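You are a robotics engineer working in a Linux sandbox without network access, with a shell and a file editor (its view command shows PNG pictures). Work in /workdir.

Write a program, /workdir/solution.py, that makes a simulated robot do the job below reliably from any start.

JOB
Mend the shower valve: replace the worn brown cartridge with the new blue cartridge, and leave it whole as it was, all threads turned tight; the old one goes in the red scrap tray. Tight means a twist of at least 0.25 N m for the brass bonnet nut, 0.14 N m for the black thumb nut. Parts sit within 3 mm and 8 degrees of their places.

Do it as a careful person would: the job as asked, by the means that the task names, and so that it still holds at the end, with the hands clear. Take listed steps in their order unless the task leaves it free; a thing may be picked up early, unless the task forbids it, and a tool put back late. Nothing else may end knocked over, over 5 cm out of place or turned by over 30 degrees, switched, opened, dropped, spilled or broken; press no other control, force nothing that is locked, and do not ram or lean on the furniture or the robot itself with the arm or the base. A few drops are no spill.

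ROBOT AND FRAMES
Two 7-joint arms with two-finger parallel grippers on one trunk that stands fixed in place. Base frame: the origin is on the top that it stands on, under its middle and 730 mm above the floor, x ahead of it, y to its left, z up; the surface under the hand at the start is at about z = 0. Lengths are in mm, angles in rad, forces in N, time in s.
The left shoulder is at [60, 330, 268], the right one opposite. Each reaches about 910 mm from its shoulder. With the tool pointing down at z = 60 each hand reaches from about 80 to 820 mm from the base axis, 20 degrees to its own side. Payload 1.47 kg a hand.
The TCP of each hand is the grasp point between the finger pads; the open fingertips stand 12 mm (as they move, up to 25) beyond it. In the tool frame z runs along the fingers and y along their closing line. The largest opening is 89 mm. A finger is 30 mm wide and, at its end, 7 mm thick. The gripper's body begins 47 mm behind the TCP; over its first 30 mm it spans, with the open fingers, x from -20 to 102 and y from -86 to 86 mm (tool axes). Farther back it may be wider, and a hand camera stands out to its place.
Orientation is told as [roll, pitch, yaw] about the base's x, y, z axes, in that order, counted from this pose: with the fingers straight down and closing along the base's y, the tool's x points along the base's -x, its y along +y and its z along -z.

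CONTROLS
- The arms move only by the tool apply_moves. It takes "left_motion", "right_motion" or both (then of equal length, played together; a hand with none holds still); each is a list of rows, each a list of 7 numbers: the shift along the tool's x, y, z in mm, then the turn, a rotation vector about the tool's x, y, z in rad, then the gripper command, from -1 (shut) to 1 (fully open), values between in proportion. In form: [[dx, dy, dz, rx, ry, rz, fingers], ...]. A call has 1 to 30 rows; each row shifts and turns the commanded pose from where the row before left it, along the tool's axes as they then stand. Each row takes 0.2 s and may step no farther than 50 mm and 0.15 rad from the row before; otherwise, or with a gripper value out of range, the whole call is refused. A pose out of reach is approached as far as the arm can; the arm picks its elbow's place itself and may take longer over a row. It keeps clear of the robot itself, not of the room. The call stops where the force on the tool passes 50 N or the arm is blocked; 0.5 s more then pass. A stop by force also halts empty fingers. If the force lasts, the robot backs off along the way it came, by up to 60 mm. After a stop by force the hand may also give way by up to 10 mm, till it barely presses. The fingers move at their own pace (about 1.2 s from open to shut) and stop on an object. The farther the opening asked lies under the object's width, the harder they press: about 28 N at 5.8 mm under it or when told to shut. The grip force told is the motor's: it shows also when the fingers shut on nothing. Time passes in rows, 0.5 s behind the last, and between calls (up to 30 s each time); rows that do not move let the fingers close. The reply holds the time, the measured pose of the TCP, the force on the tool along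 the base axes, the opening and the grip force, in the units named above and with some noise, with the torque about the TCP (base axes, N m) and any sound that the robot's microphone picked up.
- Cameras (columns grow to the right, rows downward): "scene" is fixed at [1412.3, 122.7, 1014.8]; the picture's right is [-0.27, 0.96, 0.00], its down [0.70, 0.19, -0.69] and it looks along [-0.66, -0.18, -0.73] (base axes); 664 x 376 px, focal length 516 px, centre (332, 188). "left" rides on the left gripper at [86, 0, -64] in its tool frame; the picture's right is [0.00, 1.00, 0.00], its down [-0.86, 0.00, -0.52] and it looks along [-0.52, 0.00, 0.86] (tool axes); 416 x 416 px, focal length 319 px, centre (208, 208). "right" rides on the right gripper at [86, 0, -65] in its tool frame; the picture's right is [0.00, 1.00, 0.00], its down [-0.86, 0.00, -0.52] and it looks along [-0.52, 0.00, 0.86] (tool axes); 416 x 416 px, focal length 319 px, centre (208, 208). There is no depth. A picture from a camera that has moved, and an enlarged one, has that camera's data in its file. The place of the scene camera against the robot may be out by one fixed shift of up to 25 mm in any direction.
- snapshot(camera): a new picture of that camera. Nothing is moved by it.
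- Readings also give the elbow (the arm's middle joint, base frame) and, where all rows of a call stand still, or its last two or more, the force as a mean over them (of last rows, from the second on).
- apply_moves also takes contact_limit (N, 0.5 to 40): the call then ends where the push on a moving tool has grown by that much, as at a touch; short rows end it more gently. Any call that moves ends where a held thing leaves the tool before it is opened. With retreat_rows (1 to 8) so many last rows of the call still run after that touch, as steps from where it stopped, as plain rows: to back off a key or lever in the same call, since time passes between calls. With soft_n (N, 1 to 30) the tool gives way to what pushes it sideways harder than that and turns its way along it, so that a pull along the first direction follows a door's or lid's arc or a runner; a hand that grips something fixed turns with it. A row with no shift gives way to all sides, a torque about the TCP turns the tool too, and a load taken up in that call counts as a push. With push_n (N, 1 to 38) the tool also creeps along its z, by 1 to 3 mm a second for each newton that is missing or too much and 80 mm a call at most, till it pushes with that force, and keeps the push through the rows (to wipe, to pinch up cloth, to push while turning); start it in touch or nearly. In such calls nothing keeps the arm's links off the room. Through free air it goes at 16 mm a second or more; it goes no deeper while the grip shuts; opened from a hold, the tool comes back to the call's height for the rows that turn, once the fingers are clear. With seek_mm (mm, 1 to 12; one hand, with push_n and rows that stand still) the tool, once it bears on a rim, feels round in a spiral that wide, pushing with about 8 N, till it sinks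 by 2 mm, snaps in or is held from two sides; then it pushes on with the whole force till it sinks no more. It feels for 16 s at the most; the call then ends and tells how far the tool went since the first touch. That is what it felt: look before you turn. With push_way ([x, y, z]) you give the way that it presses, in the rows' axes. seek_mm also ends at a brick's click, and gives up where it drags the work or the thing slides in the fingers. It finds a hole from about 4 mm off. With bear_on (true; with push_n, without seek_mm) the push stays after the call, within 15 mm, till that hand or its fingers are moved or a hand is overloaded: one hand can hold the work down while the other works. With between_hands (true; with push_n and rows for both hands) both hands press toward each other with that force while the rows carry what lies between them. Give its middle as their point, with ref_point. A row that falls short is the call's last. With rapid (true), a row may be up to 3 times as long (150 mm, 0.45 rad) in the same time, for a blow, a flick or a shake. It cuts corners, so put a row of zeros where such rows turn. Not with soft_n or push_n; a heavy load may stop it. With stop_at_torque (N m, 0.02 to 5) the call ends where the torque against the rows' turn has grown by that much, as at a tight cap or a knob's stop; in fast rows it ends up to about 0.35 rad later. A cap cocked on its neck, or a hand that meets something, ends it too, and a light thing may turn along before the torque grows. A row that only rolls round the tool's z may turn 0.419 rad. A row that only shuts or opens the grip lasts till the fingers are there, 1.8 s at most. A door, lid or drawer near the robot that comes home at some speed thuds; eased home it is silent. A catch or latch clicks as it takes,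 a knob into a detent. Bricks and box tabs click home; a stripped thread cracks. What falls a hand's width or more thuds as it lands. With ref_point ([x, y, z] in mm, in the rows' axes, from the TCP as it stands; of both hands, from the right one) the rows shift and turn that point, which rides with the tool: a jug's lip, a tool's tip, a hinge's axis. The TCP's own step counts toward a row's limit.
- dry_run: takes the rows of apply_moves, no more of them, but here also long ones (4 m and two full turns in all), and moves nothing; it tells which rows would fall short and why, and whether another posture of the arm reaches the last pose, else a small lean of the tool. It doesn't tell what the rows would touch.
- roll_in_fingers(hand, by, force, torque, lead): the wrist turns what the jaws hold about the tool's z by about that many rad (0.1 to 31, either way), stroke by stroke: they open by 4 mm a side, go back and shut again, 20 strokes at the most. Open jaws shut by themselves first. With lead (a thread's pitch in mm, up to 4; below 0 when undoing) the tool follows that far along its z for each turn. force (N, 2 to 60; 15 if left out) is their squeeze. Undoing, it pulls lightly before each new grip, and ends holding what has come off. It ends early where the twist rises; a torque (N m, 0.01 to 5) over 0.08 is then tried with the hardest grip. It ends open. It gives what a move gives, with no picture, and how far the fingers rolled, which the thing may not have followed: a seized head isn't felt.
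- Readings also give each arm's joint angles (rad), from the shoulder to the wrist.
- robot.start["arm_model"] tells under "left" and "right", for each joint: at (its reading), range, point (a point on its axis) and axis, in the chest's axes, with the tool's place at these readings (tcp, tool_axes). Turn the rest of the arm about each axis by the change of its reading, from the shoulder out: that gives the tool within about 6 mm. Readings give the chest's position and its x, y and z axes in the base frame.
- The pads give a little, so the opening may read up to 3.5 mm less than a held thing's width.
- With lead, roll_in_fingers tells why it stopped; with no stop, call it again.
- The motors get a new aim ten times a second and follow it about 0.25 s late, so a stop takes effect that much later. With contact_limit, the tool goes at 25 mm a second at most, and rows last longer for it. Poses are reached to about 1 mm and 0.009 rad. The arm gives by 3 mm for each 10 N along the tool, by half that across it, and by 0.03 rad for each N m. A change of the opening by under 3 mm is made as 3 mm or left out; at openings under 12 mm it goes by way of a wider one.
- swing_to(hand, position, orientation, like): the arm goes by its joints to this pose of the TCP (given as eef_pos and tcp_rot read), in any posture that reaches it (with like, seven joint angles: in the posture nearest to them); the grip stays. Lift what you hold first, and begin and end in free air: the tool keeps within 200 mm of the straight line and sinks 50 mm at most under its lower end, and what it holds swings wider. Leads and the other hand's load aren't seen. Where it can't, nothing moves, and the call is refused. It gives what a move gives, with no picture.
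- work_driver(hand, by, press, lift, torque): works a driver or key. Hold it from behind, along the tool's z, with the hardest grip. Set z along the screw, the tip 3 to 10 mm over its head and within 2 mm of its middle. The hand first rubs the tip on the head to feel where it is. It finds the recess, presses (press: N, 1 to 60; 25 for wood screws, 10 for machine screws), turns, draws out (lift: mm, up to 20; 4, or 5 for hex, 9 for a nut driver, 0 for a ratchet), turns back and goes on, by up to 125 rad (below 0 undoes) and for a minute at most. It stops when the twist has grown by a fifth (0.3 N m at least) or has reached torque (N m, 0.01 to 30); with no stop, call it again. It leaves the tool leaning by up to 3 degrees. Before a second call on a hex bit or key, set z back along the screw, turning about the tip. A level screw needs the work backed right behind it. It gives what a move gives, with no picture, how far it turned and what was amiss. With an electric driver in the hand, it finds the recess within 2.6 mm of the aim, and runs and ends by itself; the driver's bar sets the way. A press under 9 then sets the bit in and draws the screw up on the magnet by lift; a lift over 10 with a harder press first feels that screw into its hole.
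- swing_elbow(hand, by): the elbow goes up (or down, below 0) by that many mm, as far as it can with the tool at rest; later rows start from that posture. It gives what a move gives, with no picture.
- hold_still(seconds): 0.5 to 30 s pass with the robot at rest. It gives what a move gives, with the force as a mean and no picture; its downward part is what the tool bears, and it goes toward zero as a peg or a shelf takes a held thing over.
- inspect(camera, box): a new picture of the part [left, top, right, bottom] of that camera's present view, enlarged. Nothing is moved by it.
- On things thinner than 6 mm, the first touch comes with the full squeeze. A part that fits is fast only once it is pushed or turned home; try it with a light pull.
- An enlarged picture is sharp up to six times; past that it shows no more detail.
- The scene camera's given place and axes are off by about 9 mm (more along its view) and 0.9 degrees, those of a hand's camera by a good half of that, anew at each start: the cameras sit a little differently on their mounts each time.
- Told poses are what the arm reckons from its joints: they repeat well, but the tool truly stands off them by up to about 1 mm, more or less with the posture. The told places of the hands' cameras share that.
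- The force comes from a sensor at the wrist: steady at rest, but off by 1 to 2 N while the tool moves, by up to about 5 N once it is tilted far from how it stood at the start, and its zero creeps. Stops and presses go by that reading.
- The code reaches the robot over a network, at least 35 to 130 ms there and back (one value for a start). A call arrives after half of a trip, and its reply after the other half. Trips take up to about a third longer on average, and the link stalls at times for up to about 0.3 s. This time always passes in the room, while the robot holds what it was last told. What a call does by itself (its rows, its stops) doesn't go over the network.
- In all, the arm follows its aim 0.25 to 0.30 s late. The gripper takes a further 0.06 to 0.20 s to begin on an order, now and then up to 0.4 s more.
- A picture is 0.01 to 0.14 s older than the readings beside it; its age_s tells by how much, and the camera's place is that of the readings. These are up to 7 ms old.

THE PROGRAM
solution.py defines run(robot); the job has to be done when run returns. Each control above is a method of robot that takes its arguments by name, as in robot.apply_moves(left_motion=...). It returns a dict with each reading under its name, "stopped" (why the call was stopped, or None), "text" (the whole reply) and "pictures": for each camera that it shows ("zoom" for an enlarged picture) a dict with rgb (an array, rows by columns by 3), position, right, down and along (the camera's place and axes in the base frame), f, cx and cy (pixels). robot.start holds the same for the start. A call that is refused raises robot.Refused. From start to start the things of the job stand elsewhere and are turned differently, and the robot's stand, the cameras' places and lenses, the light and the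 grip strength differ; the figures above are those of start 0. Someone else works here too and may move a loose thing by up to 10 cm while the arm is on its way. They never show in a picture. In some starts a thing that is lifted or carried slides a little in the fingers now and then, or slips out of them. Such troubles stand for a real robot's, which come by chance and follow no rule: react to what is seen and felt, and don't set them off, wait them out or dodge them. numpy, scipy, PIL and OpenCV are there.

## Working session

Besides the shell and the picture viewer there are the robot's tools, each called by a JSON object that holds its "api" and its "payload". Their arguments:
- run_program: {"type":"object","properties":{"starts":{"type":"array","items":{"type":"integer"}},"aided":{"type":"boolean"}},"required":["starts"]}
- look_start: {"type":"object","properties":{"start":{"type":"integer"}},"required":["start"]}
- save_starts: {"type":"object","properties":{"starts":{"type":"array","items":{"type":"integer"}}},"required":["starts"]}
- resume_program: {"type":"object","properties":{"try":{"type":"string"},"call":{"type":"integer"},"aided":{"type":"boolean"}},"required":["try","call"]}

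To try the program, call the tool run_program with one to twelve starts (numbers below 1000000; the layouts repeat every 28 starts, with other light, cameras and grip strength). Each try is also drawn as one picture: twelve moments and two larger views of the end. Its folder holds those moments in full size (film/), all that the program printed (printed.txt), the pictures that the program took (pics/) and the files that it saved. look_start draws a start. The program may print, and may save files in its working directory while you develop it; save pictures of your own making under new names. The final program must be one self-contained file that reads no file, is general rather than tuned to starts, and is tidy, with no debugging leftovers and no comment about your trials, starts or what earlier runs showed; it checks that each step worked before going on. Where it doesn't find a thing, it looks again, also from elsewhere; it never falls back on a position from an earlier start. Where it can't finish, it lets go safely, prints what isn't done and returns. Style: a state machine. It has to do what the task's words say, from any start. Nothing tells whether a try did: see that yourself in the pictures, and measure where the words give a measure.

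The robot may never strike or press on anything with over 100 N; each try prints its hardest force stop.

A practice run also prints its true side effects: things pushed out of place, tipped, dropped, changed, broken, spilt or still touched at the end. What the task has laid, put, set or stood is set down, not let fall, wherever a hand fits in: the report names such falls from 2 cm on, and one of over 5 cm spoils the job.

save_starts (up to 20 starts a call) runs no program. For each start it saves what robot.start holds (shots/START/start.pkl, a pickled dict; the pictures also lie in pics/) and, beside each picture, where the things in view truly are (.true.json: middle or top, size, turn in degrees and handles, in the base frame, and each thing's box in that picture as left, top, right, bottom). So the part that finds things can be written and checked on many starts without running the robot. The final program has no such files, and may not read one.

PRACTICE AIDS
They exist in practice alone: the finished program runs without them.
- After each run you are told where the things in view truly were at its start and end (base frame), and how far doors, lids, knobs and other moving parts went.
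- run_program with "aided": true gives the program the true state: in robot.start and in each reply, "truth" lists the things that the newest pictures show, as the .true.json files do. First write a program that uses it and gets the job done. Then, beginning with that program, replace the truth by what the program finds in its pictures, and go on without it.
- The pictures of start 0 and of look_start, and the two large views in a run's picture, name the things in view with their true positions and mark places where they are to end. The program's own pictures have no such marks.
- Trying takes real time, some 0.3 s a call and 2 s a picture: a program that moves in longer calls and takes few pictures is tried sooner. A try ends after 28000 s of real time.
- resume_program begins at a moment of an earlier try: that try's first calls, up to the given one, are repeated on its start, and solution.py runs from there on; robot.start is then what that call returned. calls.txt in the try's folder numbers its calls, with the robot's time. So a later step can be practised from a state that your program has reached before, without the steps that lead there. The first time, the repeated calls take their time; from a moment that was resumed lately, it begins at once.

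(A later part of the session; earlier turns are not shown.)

{"api": "run_program", "payload": {"starts": [0,5,8,4], "aided": true}}

```text
start 0: the program ran to its end; ended at 1321 s after 378 calls; force stops 0; side effects: none; picture: runs/021_start0/film.png
truly, at the start (base frame, mm): new blue cartridge middle [602.0, 57.0, 60.0], turned 79.0 degrees; white shower knob middle [523.0, -106.0, 155.0], turned 45.0 degrees; nickel cover plate middle [523.0, -106.0, 127.0], turned 45.0 degrees; black thumb nut middle [481.0, -148.0, 128.0], turned 45.0 degrees; black thumb nut middle [566.0, -64.0, 128.0], turned 45.0 degrees; red scrap tray top [813.0, 28.0, 16.0], turned 45.0 degrees; leaflet middle [350.0, 67.0, 133.0], turned 46.0 degrees; shower valve middle [523.0, -106.0, 74.0], turned 45.0 degrees; shower valve board middle [559.0, -141.0, 12.0], turned 45.0 degrees
truly, at the end (base frame, mm): new blue cartridge middle [524.0, -106.0, 107.0], turned 79.0 degrees; white shower knob middle [524.0, -106.0, 156.0], turned 45.0 degrees; nickel cover plate middle [524.0, -106.0, 127.0], turned 46.0 degrees; black thumb nut middle [482.0, -149.0, 128.0], turned -154.0 degrees; black thumb nut middle [567.0, -63.0, 128.0], turned -78.0 degrees; worn brown cartridge middle [828.0, 26.0, 30.0], turned 134.0 degrees; red scrap tray top [813.0, 28.0, 16.0], turned 45.0 degrees; shower valve middle [524.0, -106.0, 74.0], turned 45.0 degrees; shower valve board middle [559.0, -141.0, 12.0], turned 45.0 degrees; leaflet middle [350.0, 67.0, 133.0], turned 46.0 degrees; red scrap tray middle [813.0, 28.0, 27.0], turned 45.0 degrees
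 #343 t1287 apply1 [487.0, -75.5, 275.0] [0.001, -0.002, 2.354] F [1.2, 0.6, -0.1] gap 44.0 j7 1.328
    fit (v45) (P[487.94 -76.16 245.28] tilt1.3@170 yaw47.9 0.61)
    fit (v45) (P[487.31 -76.22 244.97] tilt0.9@140 yaw49.6 0.60)
  grip [ 0.79  0.25 30.03] tilt [-1.01  0.14] spin -94.7
    #345 t1291 apply1 [487.0, -75.4, 275.0] [0.001, -0.002, 2.354] F [1.2, 0.7, -0.1] gap 44.0 j7 1.328
    fit (v46) (P[ 524.99 -106.27    0.  ] tilt0.0@0 yaw45.2 0.72)
    fit (v47) (P[ 524.77 -106.1     0.  ] tilt0.0@0 yaw45.2 0.60)
  aim_at_guide knob -> P[ 524.77 -106.1   139.  ] tilt0.0@0 yaw45.2 cpu0.0
    #348 t1294 apply4 [524.7, -105.8, 191.3] [0.003, -0.019, 2.356] F [1.4, 0.7, -0.1] gap 44.0 j7 1.223
    #349 t1295 apply1 [524.7, -105.8, 191.3] [0.003, -0.019, 2.356] F [1.5, 0.7, -0.1] gap 44.0 j7 1.223
    #350 t1296 apply7c [525.1, -105.9, 181.1] [0.003, -0.019, 2.356] F [1.3, 0.4, 0.9] gap 44.0 j7 1.223 stopped in row 5 (right hand): the force on the tool changed by as much as was asked; the commanded pose now lies on the
      lean 181.0:4 181.0:8 181.0:12 181.0:16 180.5:17 178.3:17 175.9:17 173.9:17 171.5:17 169.0:18 168.5:21 168.5:25 168.4:29 164.2:25 164.2:28 159.6:25
    #367 t1310 apply1 [524.4, -106.0, 159.6] [-0.017, -0.011, 2.356] F [11.5, 5.0, 5.9] gap 43.6 j7 1.223
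      lean 159.6:3
    #369 t1312 apply1 [524.4, -105.9, 159.6] [-0.007, -0.016, 2.356] F [6.1, 3.3, 3.1] gap 43.6 j7 1.222
    #370 t1313 apply1 [524.4, -105.9, 159.6] [-0.005, -0.016, 2.358] F [4.7, 2.8, 2.4] gap 43.6 j7 1.222
    #371 t1314 apply1 [524.5, -105.9, 159.7] [-0.002, -0.018, 2.356] F [3.6, 1.0, 2.1] gap 43.6 j7 1.222
    #372 t1314 apply1 [524.5, -105.9, 159.7] [-0.002, -0.018, 2.356] F [4.7, 1.6, 0.4] gap 43.6 j7 1.223
    #373 t1315 apply1 [524.5, -105.9, 159.7] [0.0, -0.018, 2.356] F [3.3, 1.1, -0.8] gap 43.6 j7 1.223
    #374 t1316 apply1 [524.6, -105.9, 159.6] [0.002, -0.017, 2.356] F [1.4, 0.4, 0.7] gap 58.8 j7 1.223
    #375 t1318 apply3 [524.3, -106.6, 195.0] [0.0, -0.017, 2.356] F [1.4, 0.6, 0.3] gap 58.8 j7 1.222
== check_seat [knob] call 375 t1318 wall2636
    #376 t1319 apply4 [542.9, -133.1, 246.3] [0.0, -0.009, 2.353] F [1.1, 0.7, 0.2] gap 58.8 j7 1.171
    fit (v48) (P[ 525.26 -106.26    0.  ] tilt0.0@0 yaw45.4 0.63)
    fit (v48) (P[ 525.26 -106.26  138.89] tilt0.0@0 yaw45.4 0.74)
== finish [] call 377 t1319 wall2639
    #378 t1321 apply4 [543.6, -133.3, 329.8] [0.0, -0.007, 2.353] F [1.2, 0.6, 0.3] gap 58.8 j7 1.173
END calls 378 t 1321.0 wall 2641 cpu 20

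start 5: the program ran to its end; ended at 950 s after 286 calls; force stops 0; side effects: none; picture: runs/021_start5/film.png
truly, at the start (base frame, mm): new blue cartridge middle [592.0, 84.0, 60.0], turned -175.0 degrees; white shower knob middle [523.0, -106.0, 155.0], turned 45.0 degrees; nickel cover plate middle [523.0, -106.0, 127.0], turned 45.0 degrees; black thumb nut middle [481.0, -148.0, 128.0], turned 45.0 degrees; black thumb nut middle [566.0, -64.0, 128.0], turned 45.0 degrees; red scrap tray top [709.0, 27.0, 16.0], turned -21.0 degrees; leaflet middle [337.0, 84.0, 133.0], turned 46.0 degrees; shower valve middle [523.0, -106.0, 74.0], turned 45.0 degrees; shower valve board middle [559.0, -141.0, 12.0], turned 45.0 degrees
truly, at the end (base frame, mm): new blue cartridge middle [523.0, -106.0, 107.0], turned -175.0 degrees; white shower knob middle [608.0, -191.0, 29.0], turned 45.0 degrees; brass bonnet nut middle [523.0, -106.0, 101.0], turned -145.0 degrees; nickel cover plate middle [382.0, -390.0, 21.0], turned 40.0 degrees; black thumb nut middle [538.0, -262.0, 19.0], turned -158.0 degrees; black thumb nut middle [395.0, -233.0, 19.0], turned -112.0 degrees; worn brown cartridge middle [718.0, 13.0, 30.0], turned 69.0 degrees; red scrap tray top [709.0, 27.0, 16.0], turned -21.0 degrees; shower valve middle [523.0, -106.0, 74.0], turned 45.0 degrees; shower valve board middle [559.0, -141.0, 12.0], turned 45.0 degrees
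-> True cpu0.1
  first_hold cover plate -> None cpu0.0
== turn_upright [cover plate] call 273 t933 wall1809
turn_upright, cover plate: the hand cannot get at it
== back_off [cover plate] call 273 t933 wall1810
    #274 t935 apply1 [424.9, -422.7, 179.4] [0.002, 0.007, 2.36] F [0.0, -0.4, 0.8] gap 58.5 j7 0.592
    #275 t937 apply10c [424.8, -422.2, 219.3] [0.002, 0.009, 2.36] F [-0.1, -0.5, 1.2] gap 58.5 j7 0.595
== pick_up [cover plate] call 275 t937 wall1813
    #276 t938 apply1 [425.0, -422.1, 179.3] [-0.005, 0.0, 2.368] F [-0.2, -0.2, 0.9] gap 58.5 j7 0.572
    fit (v38) (P[ 386.49 -391.87   27.74] tilt178.9@122 yaw40.5 0.95)
  confirm cover plate -> True cpu0.1
  first_hold cover plate -> None cpu0.0
== turn_upright [cover plate] call 277 t938 wall1814
turn_upright, cover plate: the hand cannot get at it
== back_off [cover plate] call 277 t938 wall1814
    #278 t939 apply1 [425.1, -422.2, 179.6] [-0.005, 0.002, 2.368] F [-0.2, -0.1, 1.1] gap 66.3 j7 0.574
    #279 t942 apply10c [425.0, -422.1, 219.4] [-0.005, 0.002, 2.368] F [0.0, -0.4, 1.0] gap 66.3 j7 0.578
== pick_up [cover plate] call 279 t942 wall1818
    #280 t943 apply1 [425.4, -423.0, 180.1] [0.002, -0.006, 2.358] F [-0.4, -0.4, 0.9] gap 66.3 j7 0.579
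    fit (v39) (P[ 386.43 -391.81   27.74] tilt178.9@122 yaw40.4 0.96)
  confirm cover plate -> True cpu0.1
  first_hold cover plate -> None cpu0.0
== turn_upright [cover plate] call 281 t943 wall1819
turn_upright, cover plate: the hand cannot get at it
== back_off [cover plate] call 281 t943 wall1820
    #282 t944 apply1 [425.3, -422.9, 180.1] [0.0, -0.006, 2.358] F [0.0, -0.6, 0.8] gap 74.5 j7 0.579
    #283 t947 apply11c [425.7, -422.5, 219.4] [0.0, -0.004, 2.36] F [-0.2, -0.3, 1.0] gap 74.5 j7 0.585
== pick_up [cover plate] call 283 t947 wall1823
    #284 t948 apply1 [425.9, -422.6, 178.7] [0.007, 0.002, 2.358] F [0.1, -0.1, 0.9] gap 74.5 j7 0.59
    fit (v40) (P[ 386.42 -391.79   27.74] tilt178.9@122 yaw40.4 0.95)
  confirm cover plate -> True cpu0.1
  first_hold cover plate -> None cpu0.0
== turn_upright [cover plate] call 285 t948 wall1824
turn_upright, cover plate: the hand cannot get at it
== give_up [cover plate] call 285 t948 wall1824
== finish [cover plate] call 285 t948 wall1824
Not done: fit on, cover plate
Not done: fit on, black thumb nut
Not done: fit on, black thumb nut
Not done: fit on, knob
    #286 t950 apply7 [424.3, -421.8, 330.2] [0.0, 0.009, 2.36] F [0.1, -0.6, 1.0] gap 74.5 j7 0.592
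END calls 286 t 949.7 wall 1827 cpu 14

start 8: the program ran to its end; ended at 2805 s after 1372 calls; force stops 0; side effects: none; picture: runs/021_start8/film.png
truly, at the start (base frame, mm): new blue cartridge middle [557.0, 95.0, 33.0], turned -152.0 degrees; white shower knob middle [594.0, -106.0, 155.0], turned 45.0 degrees; nickel cover plate middle [594.0, -106.0, 127.0], turned 45.0 degrees; black thumb nut middle [552.0, -148.0, 128.0], turned 45.0 degrees; black thumb nut middle [636.0, -64.0, 128.0], turned 45.0 degrees; red scrap tray top [884.0, 28.0, 16.0], turned 45.0 degrees; leaflet middle [393.0, 93.0, 133.0], turned 45.0 degrees; shower valve middle [594.0, -106.0, 74.0], turned 45.0 degrees; shower valve board middle [629.0, -141.0, 12.0], turned 45.0 degrees
truly, at the end (base frame, mm): new blue cartridge middle [584.0, -109.0, 107.0], turned 101.0 degrees; white shower knob middle [584.0, -109.0, 156.0], turned 34.0 degrees; nickel cover plate middle [584.0, -109.0, 127.0], turned 45.0 degrees; black thumb nut middle [542.0, -152.0, 128.0], turned -155.0 degrees; black thumb nut middle [626.0, -67.0, 129.0], turned 30.0 degrees; worn brown cartridge middle [868.0, 24.0, 30.0], turned 135.0 degrees; red scrap tray top [884.0, 28.0, 16.0], turned 45.0 degrees; shower valve middle [584.0, -109.0, 74.0], turned 45.0 degrees; shower valve board middle [629.0, -141.0, 12.0], turned 45.0 degrees; leaflet middle [393.0, 93.0, 133.0], turned 45.0 degrees; light bulb middle [-14.0, 622.0, 202.0], turned 135.0 degrees; red scrap tray middle [884.0, 28.0, 27.0], turned 45.0 degrees
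est press of base, trunk or arm so far: 58 N stops so far: 5
    #1358 t2789 apply1 [587.0, -107.6, 167.3] [-0.017, -0.002, 2.353] F [13.5, 4.5, 4.8] gap 43.1 j7 1.157 hardest press of base, trunk or arm so far: 58 N stops so far: 5
    #1359 t2790 apply1 [584.9, -108.3, 167.3] [-0.009, -0.005, 2.353] F [11.8, 3.9, -3.0] gap 43.1 j7 1.159 hardest press of base, trunk or arm so far: 58 N stops so far: 5
    #1360 t2791 apply1 [584.2, -108.5, 167.6] [-0.003, -0.005, 2.352] F [11.6, 3.5, -6.5] gap 43.1 j7 1.159 hardest press of base, trunk or arm so far: 58 N stops so far: 5
    #1361 t2792 apply1 [584.0, -108.5, 167.6] [0.0, -0.007, 2.353] F [9.7, 2.6, -7.3] gap 43.1 j7 1.161 hardest press of base, trunk or arm so far: 58 N stops so far: 5
    #1362 t2792 apply1 [584.0, -108.5, 167.6] [0.0, -0.007, 2.353] F [10.1, 3.0, -8.7] gap 43.1 j7 1.161 hardest press of base, trunk or arm so far: 58 N stops so far: 5
    #1363 t2794 apply1 [584.0, -108.5, 167.6] [0.0, -0.007, 2.353] F [0.5, 0.2, -0.1] gap 58.0 j7 1.161 hardest press of base, trunk or arm so far: 58 N stops so far: 5
    #1364 t2795 apply3 [582.1, -109.0, 207.0] [0.009, -0.01, 2.351] F [0.4, -0.1, -0.4] gap 58.0 j7 1.166 hardest press of base, trunk or arm so far: 58 N stops so far: 5
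== check_seat [knob] call 1364 t2795 wall5086
    #1365 t2796 apply4 [612.8, -130.5, 247.6] [0.007, -0.01, 2.354] F [0.8, 0.0, -0.2] gap 58.0 j7 1.107 hardest press of base, trunk or arm so far: 58 N stops so far: 5
    #1366 t2797 apply1 [614.2, -131.7, 243.9] [0.002, 0.004, 2.353] F [0.5, 0.2, -0.2] gap 58.0 j7 1.11 hardest press of base, trunk or arm so far: 58 N stops so far: 5
    fit (v136) (P[ 594.39 -108.39    0.  ] tilt0.0@0 yaw45.4 0.18)
    #1368 t2800 apply4 [618.5, -216.0, 335.2] [-0.005, 0.003, 1.829] F [0.5, 0.1, -0.4] gap 58.0 j7 1.471 hardest press of base, trunk or arm so far: 58 N stops so far: 5
    fit (v137) (P[ 584.69 -108.43    0.  ] tilt0.0@0 yaw45.3 0.70)
    #1370 t2803 apply12 [617.2, -102.9, 244.1] [0.009, 0.0, -2.884] F [0.5, 0.1, 0.0] gap 58.0 j7 0.148 hardest press of base, trunk or arm so far: 58 N stops so far: 5
    fit (v138) (P[ 583.59 -108.61    0.  ] tilt0.0@0 yaw45.4 0.60)
    fit (v138) (P[ 583.59 -108.61  139.54] tilt0.0@0 yaw45.4 0.76)
== finish [] call 1371 t2803 wall5100
    #1372 t2805 apply4 [617.1, -103.2, 330.4] [0.009, 0.0, -2.884] F [0.6, -0.1, -0.5] gap 58.0 j7 0.147 hardest press of base, trunk or arm so far: 58 N stops so far: 5
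END calls 1372 t 2805.2 wall 5102 cpu 52

start 4: the program ran to its end; ended at 519 s after 108 calls; force stops 0; side effects: valve plate is still touched; picture: runs/021_start4/film.png
truly, at the start (base frame, mm): new blue cartridge middle [462.0, 204.0, 60.0], turned -68.0 degrees; white shower knob middle [382.0, 35.0, 155.0], turned 45.0 degrees; nickel cover plate middle [382.0, 35.0, 127.0], turned 45.0 degrees; black thumb nut middle [424.0, 78.0, 128.0], turned 45.0 degrees; red scrap tray top [672.0, 170.0, 16.0], turned 45.0 degrees; leaflet middle [245.0, 177.0, 162.0], turned 73.0 degrees; red scrap tray middle [672.0, 170.0, 27.0], turned 45.0 degrees; shower valve middle [382.0, 35.0, 74.0], turned 45.0 degrees
truly, at the end (base frame, mm): new blue cartridge middle [462.0, 204.0, 60.0], turned -68.0 degrees; white shower knob middle [467.0, -51.0, 29.0], turned 45.0 degrees; brass bonnet nut middle [382.0, 35.0, 101.0], turned 45.0 degrees; nickel cover plate middle [382.0, 34.0, 244.0], turned 45.0 degrees; black thumb nut middle [395.0, -120.0, 19.0], turned -158.0 degrees; black thumb nut middle [298.0, -135.0, 19.0], turned -157.0 degrees; worn brown cartridge middle [382.0, 35.0, 107.0], turned 45.0 degrees; red scrap tray top [672.0, 170.0, 16.0], turned 45.0 degrees; shower valve middle [382.0, 35.0, 74.0], turned 45.0 degrees; leaflet middle [244.0, 177.0, 162.0], turned 73.0 degrees; shower valve board middle [417.0, 0.0, 12.0], turned 45.0 degrees; red scrap tray middle [672.0, 170.0, 27.0], turned 45.0 degrees
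 apply3c [382.1, 34.1, 182.6] [0.0, 0.007, 2.36] F [0.1, -0.4, -1.4] gap 40.0 j7 1.239
== park [cover plate] call 101 t509 wall1011
== put_aside [cover plate] call 101 t509 wall1011
park, cover plate: there is no room to set it down
== back_off [cover plate] call 101 t509 wall1011
    #102 t511 apply3c [382.8, 34.3, 194.0] [0.0, 0.005, 2.36] F [0.1, 0.0, -1.6] gap 40.0 j7 1.246
== put_aside [cover plate] call 102 t511 wall1013
put_aside, cover plate: there is no room to set it down
== back_off [cover plate] call 102 t511 wall1013
    #103 t512 apply3c [382.8, 33.5, 206.3] [0.0, 0.007, 2.359] F [0.2, -0.5, -1.8] gap 40.0 j7 1.257
== park [cover plate] call 103 t512 wall1014
== put_aside [cover plate] call 103 t512 wall1014
park, cover plate: there is no room to set it down
== back_off [cover plate] call 103 t512 wall1014
    #104 t514 apply3c [382.4, 33.6, 218.4] [0.0, 0.005, 2.36] F [0.1, 0.2, -1.6] gap 40.0 j7 1.265
== put_aside [cover plate] call 104 t514 wall1016
put_aside, cover plate: there is no room to set it down
== back_off [cover plate] call 104 t514 wall1016
    #105 t515 apply3c [382.5, 33.6, 230.1] [-0.002, 0.005, 2.36] F [0.2, -0.2, -1.7] gap 40.0 j7 1.272
== park [cover plate] call 105 t515 wall1018
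== put_aside [cover plate] call 105 t515 wall1018
park, cover plate: there is no room to set it down
== back_off [cover plate] call 105 t515 wall1018
    #106 t516 apply3c [382.5, 33.0, 242.2] [0.0, 0.005, 2.36] F [0.6, 0.0, -1.8] gap 40.0 j7 1.279
== put_aside [cover plate] call 106 t516 wall1021
put_aside, cover plate: there is no room to set it down
== back_off [cover plate] call 106 t516 wall1021
    #107 t517 apply3c [382.9, 33.5, 253.8] [0.0, 0.005, 2.36] F [0.5, 0.1, -1.6] gap 40.0 j7 1.286
== park [cover plate] call 107 t517 wall1023
== put_aside [cover plate] call 107 t517 wall1023
park, cover plate: there is no room to set it down
== give_up [cover plate] call 107 t517 wall1023
    #108 t518 apply3c [382.5, 33.4, 265.8] [0.0, 0.005, 2.36] F [0.2, 0.0, -1.4] gap 40.0 j7 1.293
== put_aside [cover plate] call 108 t518 wall1025
give_up, cover plate: there is no room to set it down
== finish [cover plate] call 108 t518 wall1025
Not done: park, cover plate
Not done: park, brass bonnet nut
Not done: scrap, worn cartridge
Not done: fit on, new cartridge
Not done: fit on, brass bonnet nut
Not done: fit on, cover plate
Not done: fit on, black thumb nut
Not done: fit on, black thumb nut
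Not done: fit on, knob
END calls 108 t 518.5 wall 1025 cpu 8
```

```bash
cd /workdir; for s in 0 5 8 4; do ls -la --time-style=full-iso runs/021_start$s/{solution.py,v000.png,printed.txt} | awk '{print $7,$9}'; done; grep "^==" runs/021_start0/printed.txt; grep "^==" runs/021_start8/printed.txt | awk 'NR%8==1'
```

```text
22:16:00.483325801 runs/021_start0/printed.txt
21:31:58.628923659 runs/021_start0/solution.py
21:32:06.115214688 runs/021_start0/v000.png
22:02:27.427291507 runs/021_start5/printed.txt
21:31:59.801172478 runs/021_start5/solution.py
21:32:10.487214872 runs/021_start5/v000.png
22:56:41.103428742 runs/021_start8/printed.txt
21:31:38.109611783 runs/021_start8/solution.py
21:31:48.203213932 runs/021_start8/v000.png
21:49:05.027257664 runs/021_start4/printed.txt
21:31:58.620371483 runs/021_start4/solution.py
21:32:08.419214785 runs/021_start4/v000.png
== survey [knob] call 2 t4 wall5
== take_off [knob] call 28 t46 wall74
== park [knob] call 45 t70 wall124
== put_aside [knob] call 45 t70 wall124
== take_off [black thumb nut] call 50 t80 wall144
== park [black thumb nut] call 61 t269 wall567
== put_aside [black thumb nut] call 61 t269 wall567
== take_off [black thumb nut] call 66 t282 wall588
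== park [black thumb nut] call 79 t477 wall930
== put_aside [black thumb nut] call 79 t477 wall930
== take_off [cover plate] call 84 t490 wall950
== park [cover plate] call 100 t508 wall985
== put_aside [cover plate] call 100 t508 wall985
== take_off [brass bonnet nut] call 105 t517 wall997
== park [brass bonnet nut] call 117 t619 wall1209
== put_aside [brass bonnet nut] call 117 t619 wall1209
== take_off [worn cartridge] call 122 t634 wall1233
== scrap [worn cartridge] call 146 t662 wall1279
== check_tray [worn cartridge] call 156 t676 wall1306
== pick_up [new cartridge] call 158 t680 wall1311
== fit_on [new cartridge] call 167 t693 wall1326
== check_seat [new cartridge] call 210 t731 wall1429
== pick_up [brass bonnet nut] call 213 t733 wall1432
== fit_on [brass bonnet nut] call 222 t744 wall1452
== check_seat [brass bonnet nut] call 235 t848 wall1668
== pick_up [cover plate] call 237 t851 wall1671
== fit_on [cover plate] call 246 t861 wall1685
== check_seat [cover plate] call 277 t892 wall1754
== pick_up [black thumb nut] call 279 t894 wall1757
== fit_on [black thumb nut] call 288 t904 wall1768
== check_seat [black thumb nut] call 306 t1085 wall2085
== pick_up [black thumb nut] call 308 t1087 wall2088
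== fit_on [black thumb nut] call 316 t1097 wall2102
== check_seat [black thumb nut] call 331 t1269 wall2523
== pick_up [knob] call 333 t1271 wall2527
== fit_on [knob] call 341 t1282 wall2543
== check_seat [knob] call 375 t1318 wall2636
== finish [] call 377 t1319 wall2639
== survey [knob] call 2 t5 wall6
== park [black thumb nut] call 76 t471 wall919
== take_off [worn cartridge] call 116 t755 wall1454
== back_off [worn cartridge] call 174 t840 wall1608
== turn_upright [new cartridge] call 209 t898 wall1697
== turn_upright [new cartridge] call 263 t981 wall1807
== turn_upright [new cartridge] call 315 t1051 wall1911
== turn_upright [new cartridge] call 370 t1121 wall2018
== turn_upright [new cartridge] call 422 t1190 wall2106
== turn_upright [new cartridge] call 473 t1258 wall2202
== turn_upright [new cartridge] call 524 t1328 wall2321
== turn_upright [new cartridge] call 573 t1393 wall2430
== turn_upright [new cartridge] call 622 t1458 wall2535
== pick_up [new cartridge] call 666 t1519 wall2633
== pick_up [new cartridge] call 715 t1588 wall2747
== pick_up [new cartridge] call 763 t1653 wall2844
== pick_up [new cartridge] call 811 t1716 wall2948
== pick_up [new cartridge] call 860 t1784 wall3051
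== pick_up [new cartridge] call 909 t1855 wall3161
== pick_up [new cartridge] call 957 t1920 wall3261
== pick_up [new cartridge] call 1007 t1986 wall3363
== pick_up [new cartridge] call 1056 t2053 wall3474
== pick_up [new cartridge] call 1104 t2120 wall3583
== fit_on [brass bonnet nut] call 1181 t2213 wall3785
== pick_up [black thumb nut] call 1265 t2545 wall4531
== finish [] call 1371 t2803 wall5100
```

View /workdir/runs/021_start0/film.png

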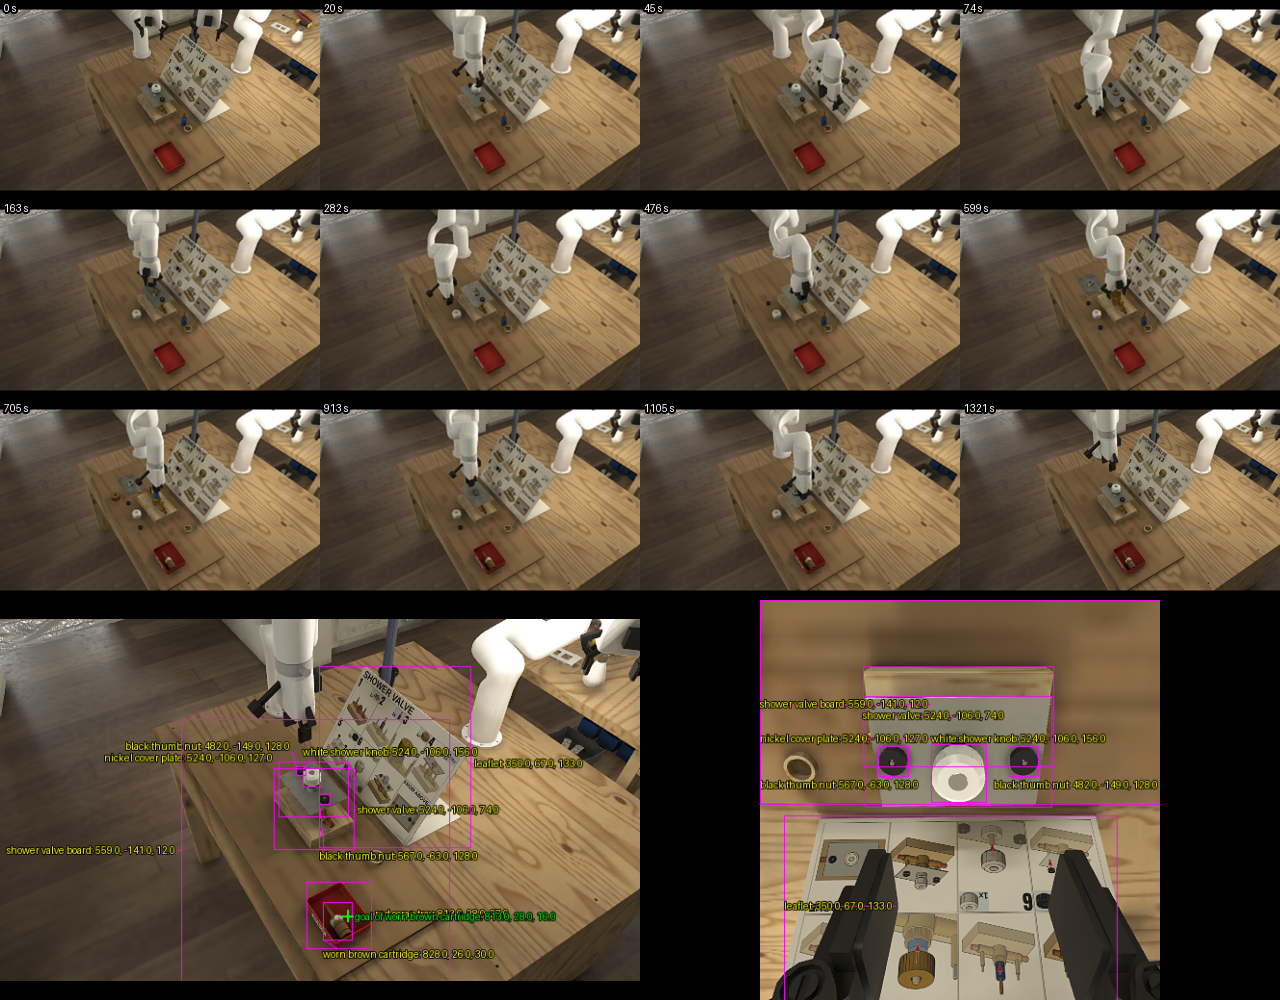

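```bash
cd /workdir && sed -e 's/the force on the tool changed by as much.*/TOUCH/' -e 's/stopped in row//' -e 's/(right hand)://' runs/021_start0/printed.txt | sed -n '/== take_off .knob/,/== pick_up .new/p' | grep -v "apply[0-9]* .*j7 [-0-9.]*$" | cut -c1-260
```

```text
== take_off [knob] call 28 t46 wall74
    fit (v11) (P[ 524.23 -105.91    0.  ] tilt0.0@0 yaw44.7 0.67)
  first_hold knob -> Hold([ 524.23 -105.91  168.  ] lean[0. 0. 0.] side-45 w44 o59 c0.34) cpu0.0
    #35 t60 apply9c [524.1, -106.3, 167.3] [0.0, -0.002, 2.353] F [0.1, 0.0, -0.5] gap 58.8 j7 1.038
    #37 t63 apply5c [523.8, -106.3, 167.9] [-0.002, -0.003, 2.353] F [-0.1, -0.1, -0.5] gap 44.0 j7 1.04  2  TOUCH
      lean 167.9:-5 167.9:-12 167.9:-16 168.9:-18 173.6:-16 180.2:-9 180.3:-15 187.2:-1
== park [knob] call 45 t70 wall124
== put_aside [knob] call 45 t70 wall124
    #48 t78 apply11c [609.1, -191.0, 41.2] [0.0, 0.002, 2.352] F [-0.3, -0.4, 0.4] gap 44.0 j7 0.674  9  TOUCH
== take_off [black thumb nut] call 50 t80 wall144
    fit (v12) (P[ 524.4  -106.53    0.  ] tilt0.0@0 yaw44.7 0.69)
  first_hold black thumb nut -> Hold([ 481.78 -148.77  150.5 ] lean[0. 0. 0.] side-45 w25 o40 c0.78) cpu0.0
    #56 t87 apply5c [482.0, -148.5, 150.6] [0.0, 0.0, 2.353] F [0.3, -0.3, -0.3] gap 40.0 j7 1.122
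    #58 t162 roll_0 [481.6, -148.9, 154.0] [0.0, -0.014, -0.082] F [0.1, -0.3, -0.3] gap 37.2 j7 -2.646 fingers rolled: -16.424 strokes: 7
    #59 t236 roll_0 [481.6, -149.3, 156.0] [0.018, -0.014, -0.089] F [0.0, -0.3, 0.0] gap 35.2 j7 -2.651 fingers rolled: -15.708 strokes: 6
    #60 t268 roll_0 [481.1, -149.2, 161.8] [0.017, -0.009, -0.08] F [0.2, -0.1, -0.4] gap 23.2 j7 -2.662 fingers rolled: -6.283 strokes: 3 stopped: it has come off its thread and is still held
    #61 t269 apply3c [481.9, -148.9, 173.9] [0.016, -0.009, -0.082] F [-0.2, -0.4, -0.1] gap 23.2 j7 -2.663
== park [black thumb nut] call 61 t269 wall567
== put_aside [black thumb nut] call 61 t269 wall567
    #64 t280 apply11c [538.8, -260.8, 41.5] [-0.001, 0.002, 2.356] F [-0.4, -0.2, 0.8] gap 23.2 j7 0.941  9  TOUCH
== take_off [black thumb nut] call 66 t282 wall588
    fit (v13) (P[ 524.16 -106.18    0.  ] tilt0.0@0 yaw44.8 0.69)
  first_hold black thumb nut -> Hold([566.76 -63.92 150.5 ] lean[0. 0. 0.] side-45 w25 o40 c0.78) cpu0.0
    #74 t290 apply5c [565.9, -64.5, 150.1] [0.002, -0.002, 2.352] F [0.2, -0.2, 0.2] gap 38.4 j7 1.319
    #76 t357 roll_0 [565.8, -64.2, 151.6] [0.0, -0.012, 0.609] F [0.2, -0.3, -0.4] gap 37.2 j7 -2.991 fingers rolled: -15.01 strokes: 6
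    #77 t432 roll_0 [566.2, -64.4, 153.9] [0.014, -0.008, 0.613] F [0.7, 0.0, -0.1] gap 35.2 j7 -3.028 fingers rolled: -15.708 strokes: 6
    #78 t476 roll_0 [566.3, -64.2, 160.7] [0.009, 0.0, 0.616] F [0.5, 0.4, -0.3] gap 23.2 j7 -3.035 fingers rolled: -9.425 strokes: 4 stopped: it has come off its thread and is still held
    #79 t477 apply3c [566.7, -64.0, 172.5] [0.011, 0.0, 0.616] F [0.5, 0.2, -0.6] gap 23.2 j7 -3.042
== park [black thumb nut] call 79 t477 wall930
== put_aside [black thumb nut] call 79 t477 wall930
    #82 t488 apply11c [681.1, -148.5, 40.3] [0.0, 0.002, 2.876] F [0.6, 0.1, 0.6] gap 23.2 j7 0.55  9  TOUCH
== take_off [cover plate] call 84 t490 wall950
    fit (v14) (P[ 524.37 -106.7     0.  ] tilt0.0@0 yaw44.7 0.67)
  first_hold cover plate -> Hold([ 524.37 -106.7   148.  ] lean[0. 0. 0.] side-45 w40 o55 c0.34) cpu0.0
    #90 t498 apply5c [524.8, -106.9, 147.4] [-0.002, -0.003, 2.354] F [0.6, 0.2, -0.1] gap 55.2 j7 1.223
    #92 t501 apply6c [524.6, -107.1, 147.2] [-0.002, -0.003, 2.354] F [1.1, 0.6, -0.1] gap 40.0 j7 1.223  2  TOUCH
      lean 147.3:-4 147.3:-11 147.3:-13 147.4:-17 148.6:-21 152.3:-21
    #99 t507 apply1 [527.9, -107.2, 165.6] [-0.002, -0.003, 2.353] F [-4.7, -3.0, -3.7] gap 40.0 j7 1.225 heard: pop
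      lean 169.2:-2
== park [cover plate] call 100 t508 wall985
== put_aside [cover plate] call 100 t508 wall985
    #103 t515 apply11c [383.4, -303.6, 47.3] [0.0, 0.0, 2.356] F [0.5, 0.0, -1.9] gap 40.0 j7 0.899  7  TOUCH
== take_off [brass bonnet nut] call 105 t517 wall997
    fit (v15) (P[ 525.24 -105.79    0.  ] tilt0.0@0 yaw44.7 0.53)
  first_hold brass bonnet nut -> Hold([ 525.24 -105.79  118.  ] lean[0. 0. 0.] side-75 w50 o65 c0.88) cpu0.0
    #112 t526 apply7c [525.6, -105.4, 118.3] [-0.001, 0.0, 1.827] F [0.9, -0.1, -0.1] gap 64.4 j7 1.756
    #115 t599 roll_0 [524.7, -105.8, 122.5] [-0.005, 0.009, 0.62] F [0.4, 0.5, -0.3] gap 74.0 j7 -3.06 fingers rolled: -17.628 strokes: 6
    #116 t618 roll_0 [525.4, -104.9, 128.4] [-0.003, 0.009, 0.621] F [0.6, 0.1, -1.6] gap 49.6 j7 -3.065 fingers rolled: -3.142 strokes: 2 stopped: it has come off its thread and is still held
    #117 t619 apply3c [525.3, -105.2, 140.3] [-0.003, 0.009, 0.621] F [0.6, 0.4, -1.6] gap 49.6 j7 -3.065
== park [brass bonnet nut] call 117 t619 wall1209
== put_aside [brass bonnet nut] call 117 t619 wall1209
    #120 t632 apply11c [511.3, -345.8, 42.2] [0.0, 0.001, 2.356] F [0.2, 0.6, 0.3] gap 48.8 j7 1.014  9  TOUCH
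== take_off [worn cartridge] call 122 t634 wall1233
    fit (v16) (P[ 525.24 -106.07    0.  ] tilt0.0@0 yaw44.4 0.54)
  first_hold worn cartridge -> Hold([ 525.24 -106.07  137.  ] lean[0. 0. 0.] side-45 w10 o25 c0.33) cpu0.0
    #128 t645 apply14c [525.1, -106.5, 137.3] [-0.001, 0.004, 2.349] F [0.7, 0.5, 0.2] gap 25.2 j7 1.478
    #130 t647 apply12c [525.2, -106.5, 137.3] [-0.003, 0.004, 2.349] F [0.1, 0.3, 0.1] gap 10.0 j7 1.477  2  TOUCH
      lean 137.3:-5 138.9:-9 141.8:-8 144.8:-9 147.3:-9 149.6:-8 152.5:-8 154.9:-9 159.4:-8 162.0:-9 164.7:-8 167.6:-4 168.6:-7 171.8:-8 177.0:-1
    #146 t662 apply2c [525.8, -106.4, 182.3] [-0.002, 0.004, 2.349] F [0.7, 0.1, -0.9] gap 10.0 j7 1.424
== scrap [worn cartridge] call 146 t662 wall1279
  fit_tray [816.21  29.98  27.  ] -> True cpu0.1
    fit (v18) (P[695.52   0.73 208.35] tilt30.1@-154 yaw48.9 0.85)
    fit (v18) (P[695.63   1.13 207.45] tilt30.4@-155 yaw49.0 0.87)
  grip [-1.61  0.17 77.91] tilt [-0.1   0.16] spin -91.4
  place_in_tray -> P[798.47  12.39  61.45] tilt114.1@45 yaw44.7 cpu0.1
    #154 t673 apply13c [797.6, 12.9, 60.3] [0.007, 1.15, -2.361] F [-2.3, -2.2, 0.5] gap 10.0 j7 0.258  11  TOUCH
== check_tray [worn cartridge] call 156 t676 wall1306
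== pick_up [new cartridge] call 158 t680 wall1311
```

```bash
cd /workdir && sed -e 's/the force on the tool changed by as much.*/TOUCH/' -e 's/stopped in row//' -e 's/(right hand)://' runs/021_start0/printed.txt | sed -n '/== pick_up .new/,/== pick_up .knob/p' | grep -v "apply[2-9][0-9]* .*j7 [-0-9.]*$" | cut -c1-240 | sed -e 's/ j7 [-0-9.]*//' | awk '/fit_on/{p=1} /pick_up/{p=0} p'
```

```text
== fit_on [new cartridge] call 167 t693 wall1326
    fit (v21) (P[487.55 -76.38 197.71] tilt0.5@113 yaw1.9 0.80)
    fit (v21) (P[487.52 -76.37 197.66] tilt0.5@156 yaw2.0 0.84)
  grip [ 0.45  0.02 78.04] tilt [-0.68  0.34] spin -47.4
    #170 t696 apply1 [487.8, -75.6, 275.8] [0.003, -0.004, 2.351] F [0.6, 0.2, -1.0] gap 10.0
    fit (v22) (P[ 524.92 -105.65    0.  ] tilt0.0@0 yaw44.9 0.61)
    fit (v23) (P[ 524.77 -105.35    0.  ] tilt0.0@0 yaw44.9 0.63)
  aim_at_guide new cartridge -> P[ 524.77 -105.35   59.5 ] tilt0.0@0 yaw44.9 cpu0.1
    #174 t699 apply1 [525.6, -105.8, 184.6] [0.009, -0.014, 2.353] F [0.5, 0.3, -0.7] gap 10.0
    #175 t701 apply13c [525.7, -105.8, 171.6] [0.007, -0.016, 2.353] F [1.9, 1.1, -2.0] gap 10.0  5  TOUCH
      lean 171.6:2 171.2:7 170.1:9 168.8:10 166.3:10 164.1:10 161.8:10 158.7:10 156.5:10 153.4:10 151.5:10 149.4:10 146.3:10 144.3:10 141.3:10 139.8:11 137.4:10 137.1:15 137.1:21 137.0:24 137.0:29 135.5:28 135.5:32 135.5:36 135.5:40
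    #201 t722 apply1 [523.5, -106.2, 135.6] [-0.019, -0.003, 2.353] F [14.6, 7.9, 4.1] gap 10.0
    #202 t723 apply1 [523.6, -106.2, 135.6] [-0.014, -0.004, 2.353] F [9.8, 5.0, 3.4] gap 10.0
    #203 t724 apply1 [523.7, -106.2, 135.6] [-0.01, -0.005, 2.353] F [6.6, 4.1, 1.7] gap 10.0
    #204 t724 apply1 [524.1, -106.0, 135.3] [-0.004, -0.009, 2.353] F [3.7, 1.9, 1.6] gap 10.0
    #205 t725 apply1 [524.2, -106.0, 135.3] [-0.004, -0.011, 2.353] F [3.8, 2.1, 0.1] gap 10.0
    #206 t726 apply1 [524.3, -105.9, 135.3] [0.0, -0.012, 2.351] F [2.9, 1.9, -0.9] gap 10.0
    #207 t727 apply1 [524.3, -105.9, 135.3] [0.0, -0.012, 2.351] F [3.1, 1.9, -0.9] gap 10.0
    #208 t728 apply1 [524.6, -105.8, 135.3] [0.005, -0.014, 2.353] F [1.6, 1.1, 0.3] gap 10.0
    #209 t729 apply1 [524.6, -105.8, 135.2] [0.012, -0.016, 2.351] F [1.1, -1.1, 1.9] gap 24.8
== check_seat [new cartridge] call 210 t731 wall1429
    #212 t733 apply1 [543.1, -130.7, 246.5] [-0.004, 0.002, 2.353] F [0.9, 0.3, -0.1] gap 24.8
    fit (v24) (P[ 525.44 -105.85    0.  ] tilt0.0@0 yaw44.8 0.52)
    fit (v24) (P[ 525.44 -105.85   61.49] tilt0.0@0 yaw44.8 0.35)
== fit_on [brass bonnet nut] call 222 t744 wall1452
    #223 t747 apply10 [487.2, -75.3, 275.9] [0.002, 0.0, 2.351] F [0.7, 0.6, -1.5] gap 48.4
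    fit (v26) (P[488.04 -76.11 246.61] tilt0.3@-168 yaw-77.5 0.74)
    fit (v26) (P[487.   -75.38 245.69] tilt0.3@-135 yaw-77.4 0.89)
  grip [-0.08  0.14 30.21] tilt [0.   0.41] spin 32.1
    #225 t748 apply1 [487.1, -75.4, 275.8] [0.0, 0.0, 2.353] F [0.9, 0.5, -1.2] gap 48.4
    fit (v27) (P[ 525.42 -105.69    0.  ] tilt0.0@0 yaw45.0 0.53)
    fit (v28) (P[ 525.22 -105.37    0.  ] tilt0.0@0 yaw45.0 0.60)
  aim_at_guide brass bonnet nut -> P[ 525.22 -105.37   88.  ] tilt0.0@0 yaw45.0 cpu0.1
    #229 t750 apply1 [525.5, -105.5, 191.6] [0.005, -0.002, 2.351] F [1.0, 0.5, -1.3] gap 48.4
    #230 t755 apply19c [525.1, -105.8, 122.5] [0.005, -0.002, 2.353] F [1.2, 0.6, 0.1] gap 48.4  19  TOUCH
    #231 t756 apply1 [525.0, -105.7, 122.5] [0.005, -0.002, 2.353] F [0.8, 0.5, -0.1] gap 58.0
    #232 t757 apply1 [525.7, -105.4, 122.1] [-0.002, 0.003, 2.353] F [0.8, 0.3, -0.2] gap 58.0
    #233 t822 roll_0 [525.2, -106.3, 118.5] [0.012, -0.007, 0.934] F [1.0, 0.6, -0.1] gap 72.0 fingers rolled: 17.104 strokes: 6
    #234 t847 roll_0 [525.5, -106.1, 117.8] [-0.021, -0.008, -3.046] F [1.0, 0.3, -0.1] gap 71.2 fingers rolled: 1.518 strokes: 3 stopped: the twist at the wrist rose to the torque asked for
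== check_seat [brass bonnet nut] call 235 t848 wall1668
    fit (v29) (P[ 525.18 -106.31    0.  ] tilt0.0@0 yaw44.9 0.50)
    fit (v29) (P[ 525.18 -106.31   87.96] tilt0.0@0 yaw44.9 0.62)
== fit_on [cover plate] call 246 t861 wall1685
    #247 t865 apply12 [485.6, -75.4, 276.6] [0.0, 0.0, 2.356] F [0.8, 0.8, -2.4] gap 39.6
    #248 t866 apply1 [486.4, -75.1, 275.1] [0.0, 0.0, 2.358] F [0.9, 0.7, -2.3] gap 39.6
    fit (v31) (P[486.6  -75.25 240.92] tilt0.2@-168 yaw50.2 0.74)
    fit (v31) (P[486.32 -75.48 240.84] tilt0.2@73 yaw50.3 0.79)
  grip [ 0.21  0.32 34.26] tilt [-0.09 -0.17] spin -95.2
    #250 t868 apply1 [486.5, -75.2, 275.2] [0.0, 0.0, 2.356] F [1.0, 0.6, -2.4] gap 39.6
    fit (v32) (P[ 525.09 -106.49    0.  ] tilt0.0@0 yaw44.6 0.59)
  aim_at_guide cover plate -> P[ 525.09 -106.49  118.  ] tilt0.0@0 yaw44.6 cpu0.0
    #253 t870 apply1 [525.1, -105.6, 195.3] [-0.009, 0.0, 2.257] F [0.6, 0.5, -2.2] gap 39.6
    #254 t873 apply12c [524.9, -106.1, 153.8] [-0.009, 0.0, 2.257] F [0.7, 0.5, -2.1] gap 39.6  12  TOUCH
      lean 153.5:3 153.5:6 153.5:11 153.4:13 153.0:16 151.9:18 149.1:18 147.5:18 147.2:22 146.9:24
    #265 t882 apply1 [525.1, -106.4, 146.1] [-0.016, 0.007, 2.255] F [-2.5, -1.8, 27.7] gap 39.6 heard: snap
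      lean 146.1:32 146.1:35 146.0:38
    #269 t886 apply1 [525.0, -106.5, 146.1] [-0.019, 0.007, 2.257] F [15.6, 7.8, 5.7] gap 39.6
    #270 t886 apply1 [524.9, -106.5, 146.1] [-0.018, 0.005, 2.257] F [12.0, 5.5, 1.4] gap 39.6
    #271 t887 apply1 [525.0, -106.6, 146.1] [-0.016, 0.003, 2.257] F [4.7, 2.6, 3.0] gap 39.6
      lean 146.1:-1
    #273 t889 apply1 [525.0, -106.6, 146.2] [-0.014, 0.001, 2.257] F [2.5, 2.6, 0.5] gap 39.6
    #274 t890 apply1 [525.0, -106.6, 146.2] [-0.014, 0.0, 2.257] F [3.6, 1.8, -1.2] gap 39.6
    #275 t890 apply1 [525.0, -106.6, 146.2] [-0.014, 0.0, 2.257] F [2.0, 1.0, -2.6] gap 39.6
    #276 t892 apply1 [525.2, -106.5, 146.1] [-0.005, -0.004, 2.257] F [0.9, 0.6, -0.6] gap 54.4
== check_seat [cover plate] call 277 t892 wall1754
    fit (v33) (P[ 525.04 -106.03    0.  ] tilt0.0@0 yaw45.5 0.65)
    fit (v33) (P[ 525.04 -106.03  117.88] tilt0.0@0 yaw45.5 0.78)
== fit_on [black thumb nut] call 288 t904 wall1768
    #289 t907 apply11 [487.4, -73.9, 274.6] [0.009, 0.004, 2.353] F [1.0, 0.8, -0.5] gap 23.2
    #290 t908 apply1 [487.7, -75.1, 276.0] [-0.005, -0.002, 2.353] F [0.9, 0.4, -0.7] gap 23.2
    fit (v35) (P[489.41 -76.52 248.68] tilt1.1@-169 yaw-67.4 0.74)
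    fit (v35) (P[487.2  -74.75 246.25] tilt0.5@-123 yaw-68.0 0.94)
  grip [-0.54  0.26 29.75] tilt [-0.02  0.16] spin 22.8
    #292 t909 apply1 [487.4, -75.0, 276.5] [-0.005, 0.0, 2.353] F [0.8, 0.6, -0.5] gap 23.2
    fit (v36) (P[ 524.85 -106.32    0.  ] tilt0.0@0 yaw45.6 0.78)
    fit (v37) (P[ 524.71 -105.79    0.  ] tilt0.0@0 yaw45.6 0.65)
  aim_at_guide black thumb nut -> P[ 482.71 -148.64  121.  ] tilt0.0@0 yaw45.6 cpu0.0
    #296 t912 apply1 [484.1, -148.3, 172.7] [-0.003, -0.003, 2.351] F [1.0, 0.5, -0.5] gap 23.2
    #297 t913 apply6c [483.5, -148.4, 164.1] [-0.003, -0.005, 2.351] F [0.0, 0.2, -0.3] gap 23.2  4  TOUCH
    #298 t914 apply1 [484.0, -148.3, 169.0] [-0.005, -0.003, 2.351] F [0.8, 0.6, -0.4] gap 23.2
    #299 t915 apply1 [483.9, -148.0, 168.7] [0.0, 0.003, 2.351] F [0.8, 0.5, -0.4] gap 23.2
    #300 t916 apply5c [483.4, -148.7, 163.2] [0.0, 0.003, 2.351] F [0.6, 0.5, -0.2] gap 23.2  3  TOUCH
    #301 t918 apply1 [483.6, -148.7, 163.7] [0.0, 0.003, 2.351] F [1.0, 0.5, 0.1] gap 33.2
    #302 t918 apply1 [483.6, -148.6, 163.6] [0.0, 0.003, 2.351] F [1.0, 0.4, 0.1] gap 33.2
    #303 t984 roll_0 [482.9, -148.9, 161.1] [-0.002, -0.009, 0.946] F [1.0, 0.7, 0.0] gap 35.2 fingers rolled: 17.104 strokes: 6
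    #304 t1048 roll_0 [482.0, -149.4, 157.9] [-0.007, 0.0, 0.946] F [1.4, 0.5, 0.0] gap 35.2 fingers rolled: 15.708 strokes: 6
    #305 t1084 roll_0 [482.5, -148.6, 156.7] [0.009, 0.01, -3.069] F [1.5, 0.2, 0.0] gap 35.2 fingers rolled: 4.747 strokes: 4 stopped: the twist at the wrist rose to the torque asked for
== check_seat [black thumb nut] call 306 t1085 wall2085
    fit (v38) (P[ 525.34 -106.44    0.  ] tilt0.0@0 yaw45.3 0.65)
    fit (v38) (P[ 483.11 -149.06  121.62] tilt0.0@0 yaw45.3 0.78)
== fit_on [black thumb nut] call 316 t1097 wall2102
    #317 t1100 apply10 [487.2, -75.4, 274.4] [0.0, 0.007, 2.348] F [1.4, 0.2, -0.3] gap 24.8
    #318 t1101 apply1 [487.6, -75.8, 275.5] [-0.005, 0.0, 2.356] F [1.4, 0.3, -0.1] gap 24.8
    fit (v40) (P[490.58 -78.54 248.17] tilt1.3@163 yaw-28.8 0.66)
    fit (v40) (P[487.92 -76.28 245.14] tilt0.5@-129 yaw-29.4 0.91)
  grip [ 0.57  0.26 30.36] tilt [0.05 0.18] spin -15.6
    #320 t1102 apply1 [487.6, -75.7, 275.4] [-0.005, 0.0, 2.356] F [1.5, 0.3, -0.2] gap 24.8
    fit (v41) (P[ 525.33 -106.32    0.  ] tilt0.0@0 yaw45.5 0.74)
    fit (v42) (P[ 525.73 -106.85    0.  ] tilt0.0@0 yaw45.5 0.67)
  aim_at_guide black thumb nut -> P[567.78 -64.05 121.  ] tilt0.0@0 yaw45.5 cpu0.0
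    #324 t1106 apply1 [567.2, -63.2, 173.2] [0.0, -0.004, 2.358] F [1.3, 0.3, -0.1] gap 24.8
    #325 t1108 apply6c [567.1, -63.2, 157.3] [0.0, -0.004, 2.356] F [1.5, 0.4, 0.8] gap 24.4  6  TOUCH
    #326 t1109 apply1 [567.0, -63.2, 157.2] [0.0, -0.004, 2.356] F [1.6, 0.2, 0.3] gap 33.6
    #327 t1110 apply1 [568.2, -64.2, 156.3] [0.0, -0.004, 2.356] F [1.5, 0.3, 0.2] gap 33.6
    #328 t1173 roll_0 [567.6, -64.4, 154.1] [0.012, 0.002, 0.77] F [1.6, 0.3, 0.2] gap 37.2 fingers rolled: 17.279 strokes: 7
    #329 t1233 roll_0 [567.8, -63.7, 152.0] [0.009, -0.012, 0.764] F [1.3, 0.3, 0.0] gap 35.2 fingers rolled: 15.708 strokes: 6
    #330 t1268 roll_0 [567.8, -64.0, 151.3] [-0.011, -0.007, 2.969] F [1.2, 0.5, 0.4] gap 35.2 fingers rolled: 4.747 strokes: 4 stopped: the twist at the wrist rose to the torque asked for
== check_seat [black thumb nut] call 331 t1269 wall2523
    fit (v43) (P[ 525.01 -106.5     0.  ] tilt0.0@0 yaw45.2 0.64)
    fit (v43) (P[567.27 -63.91 120.82] tilt0.0@0 yaw45.2 0.80)
```

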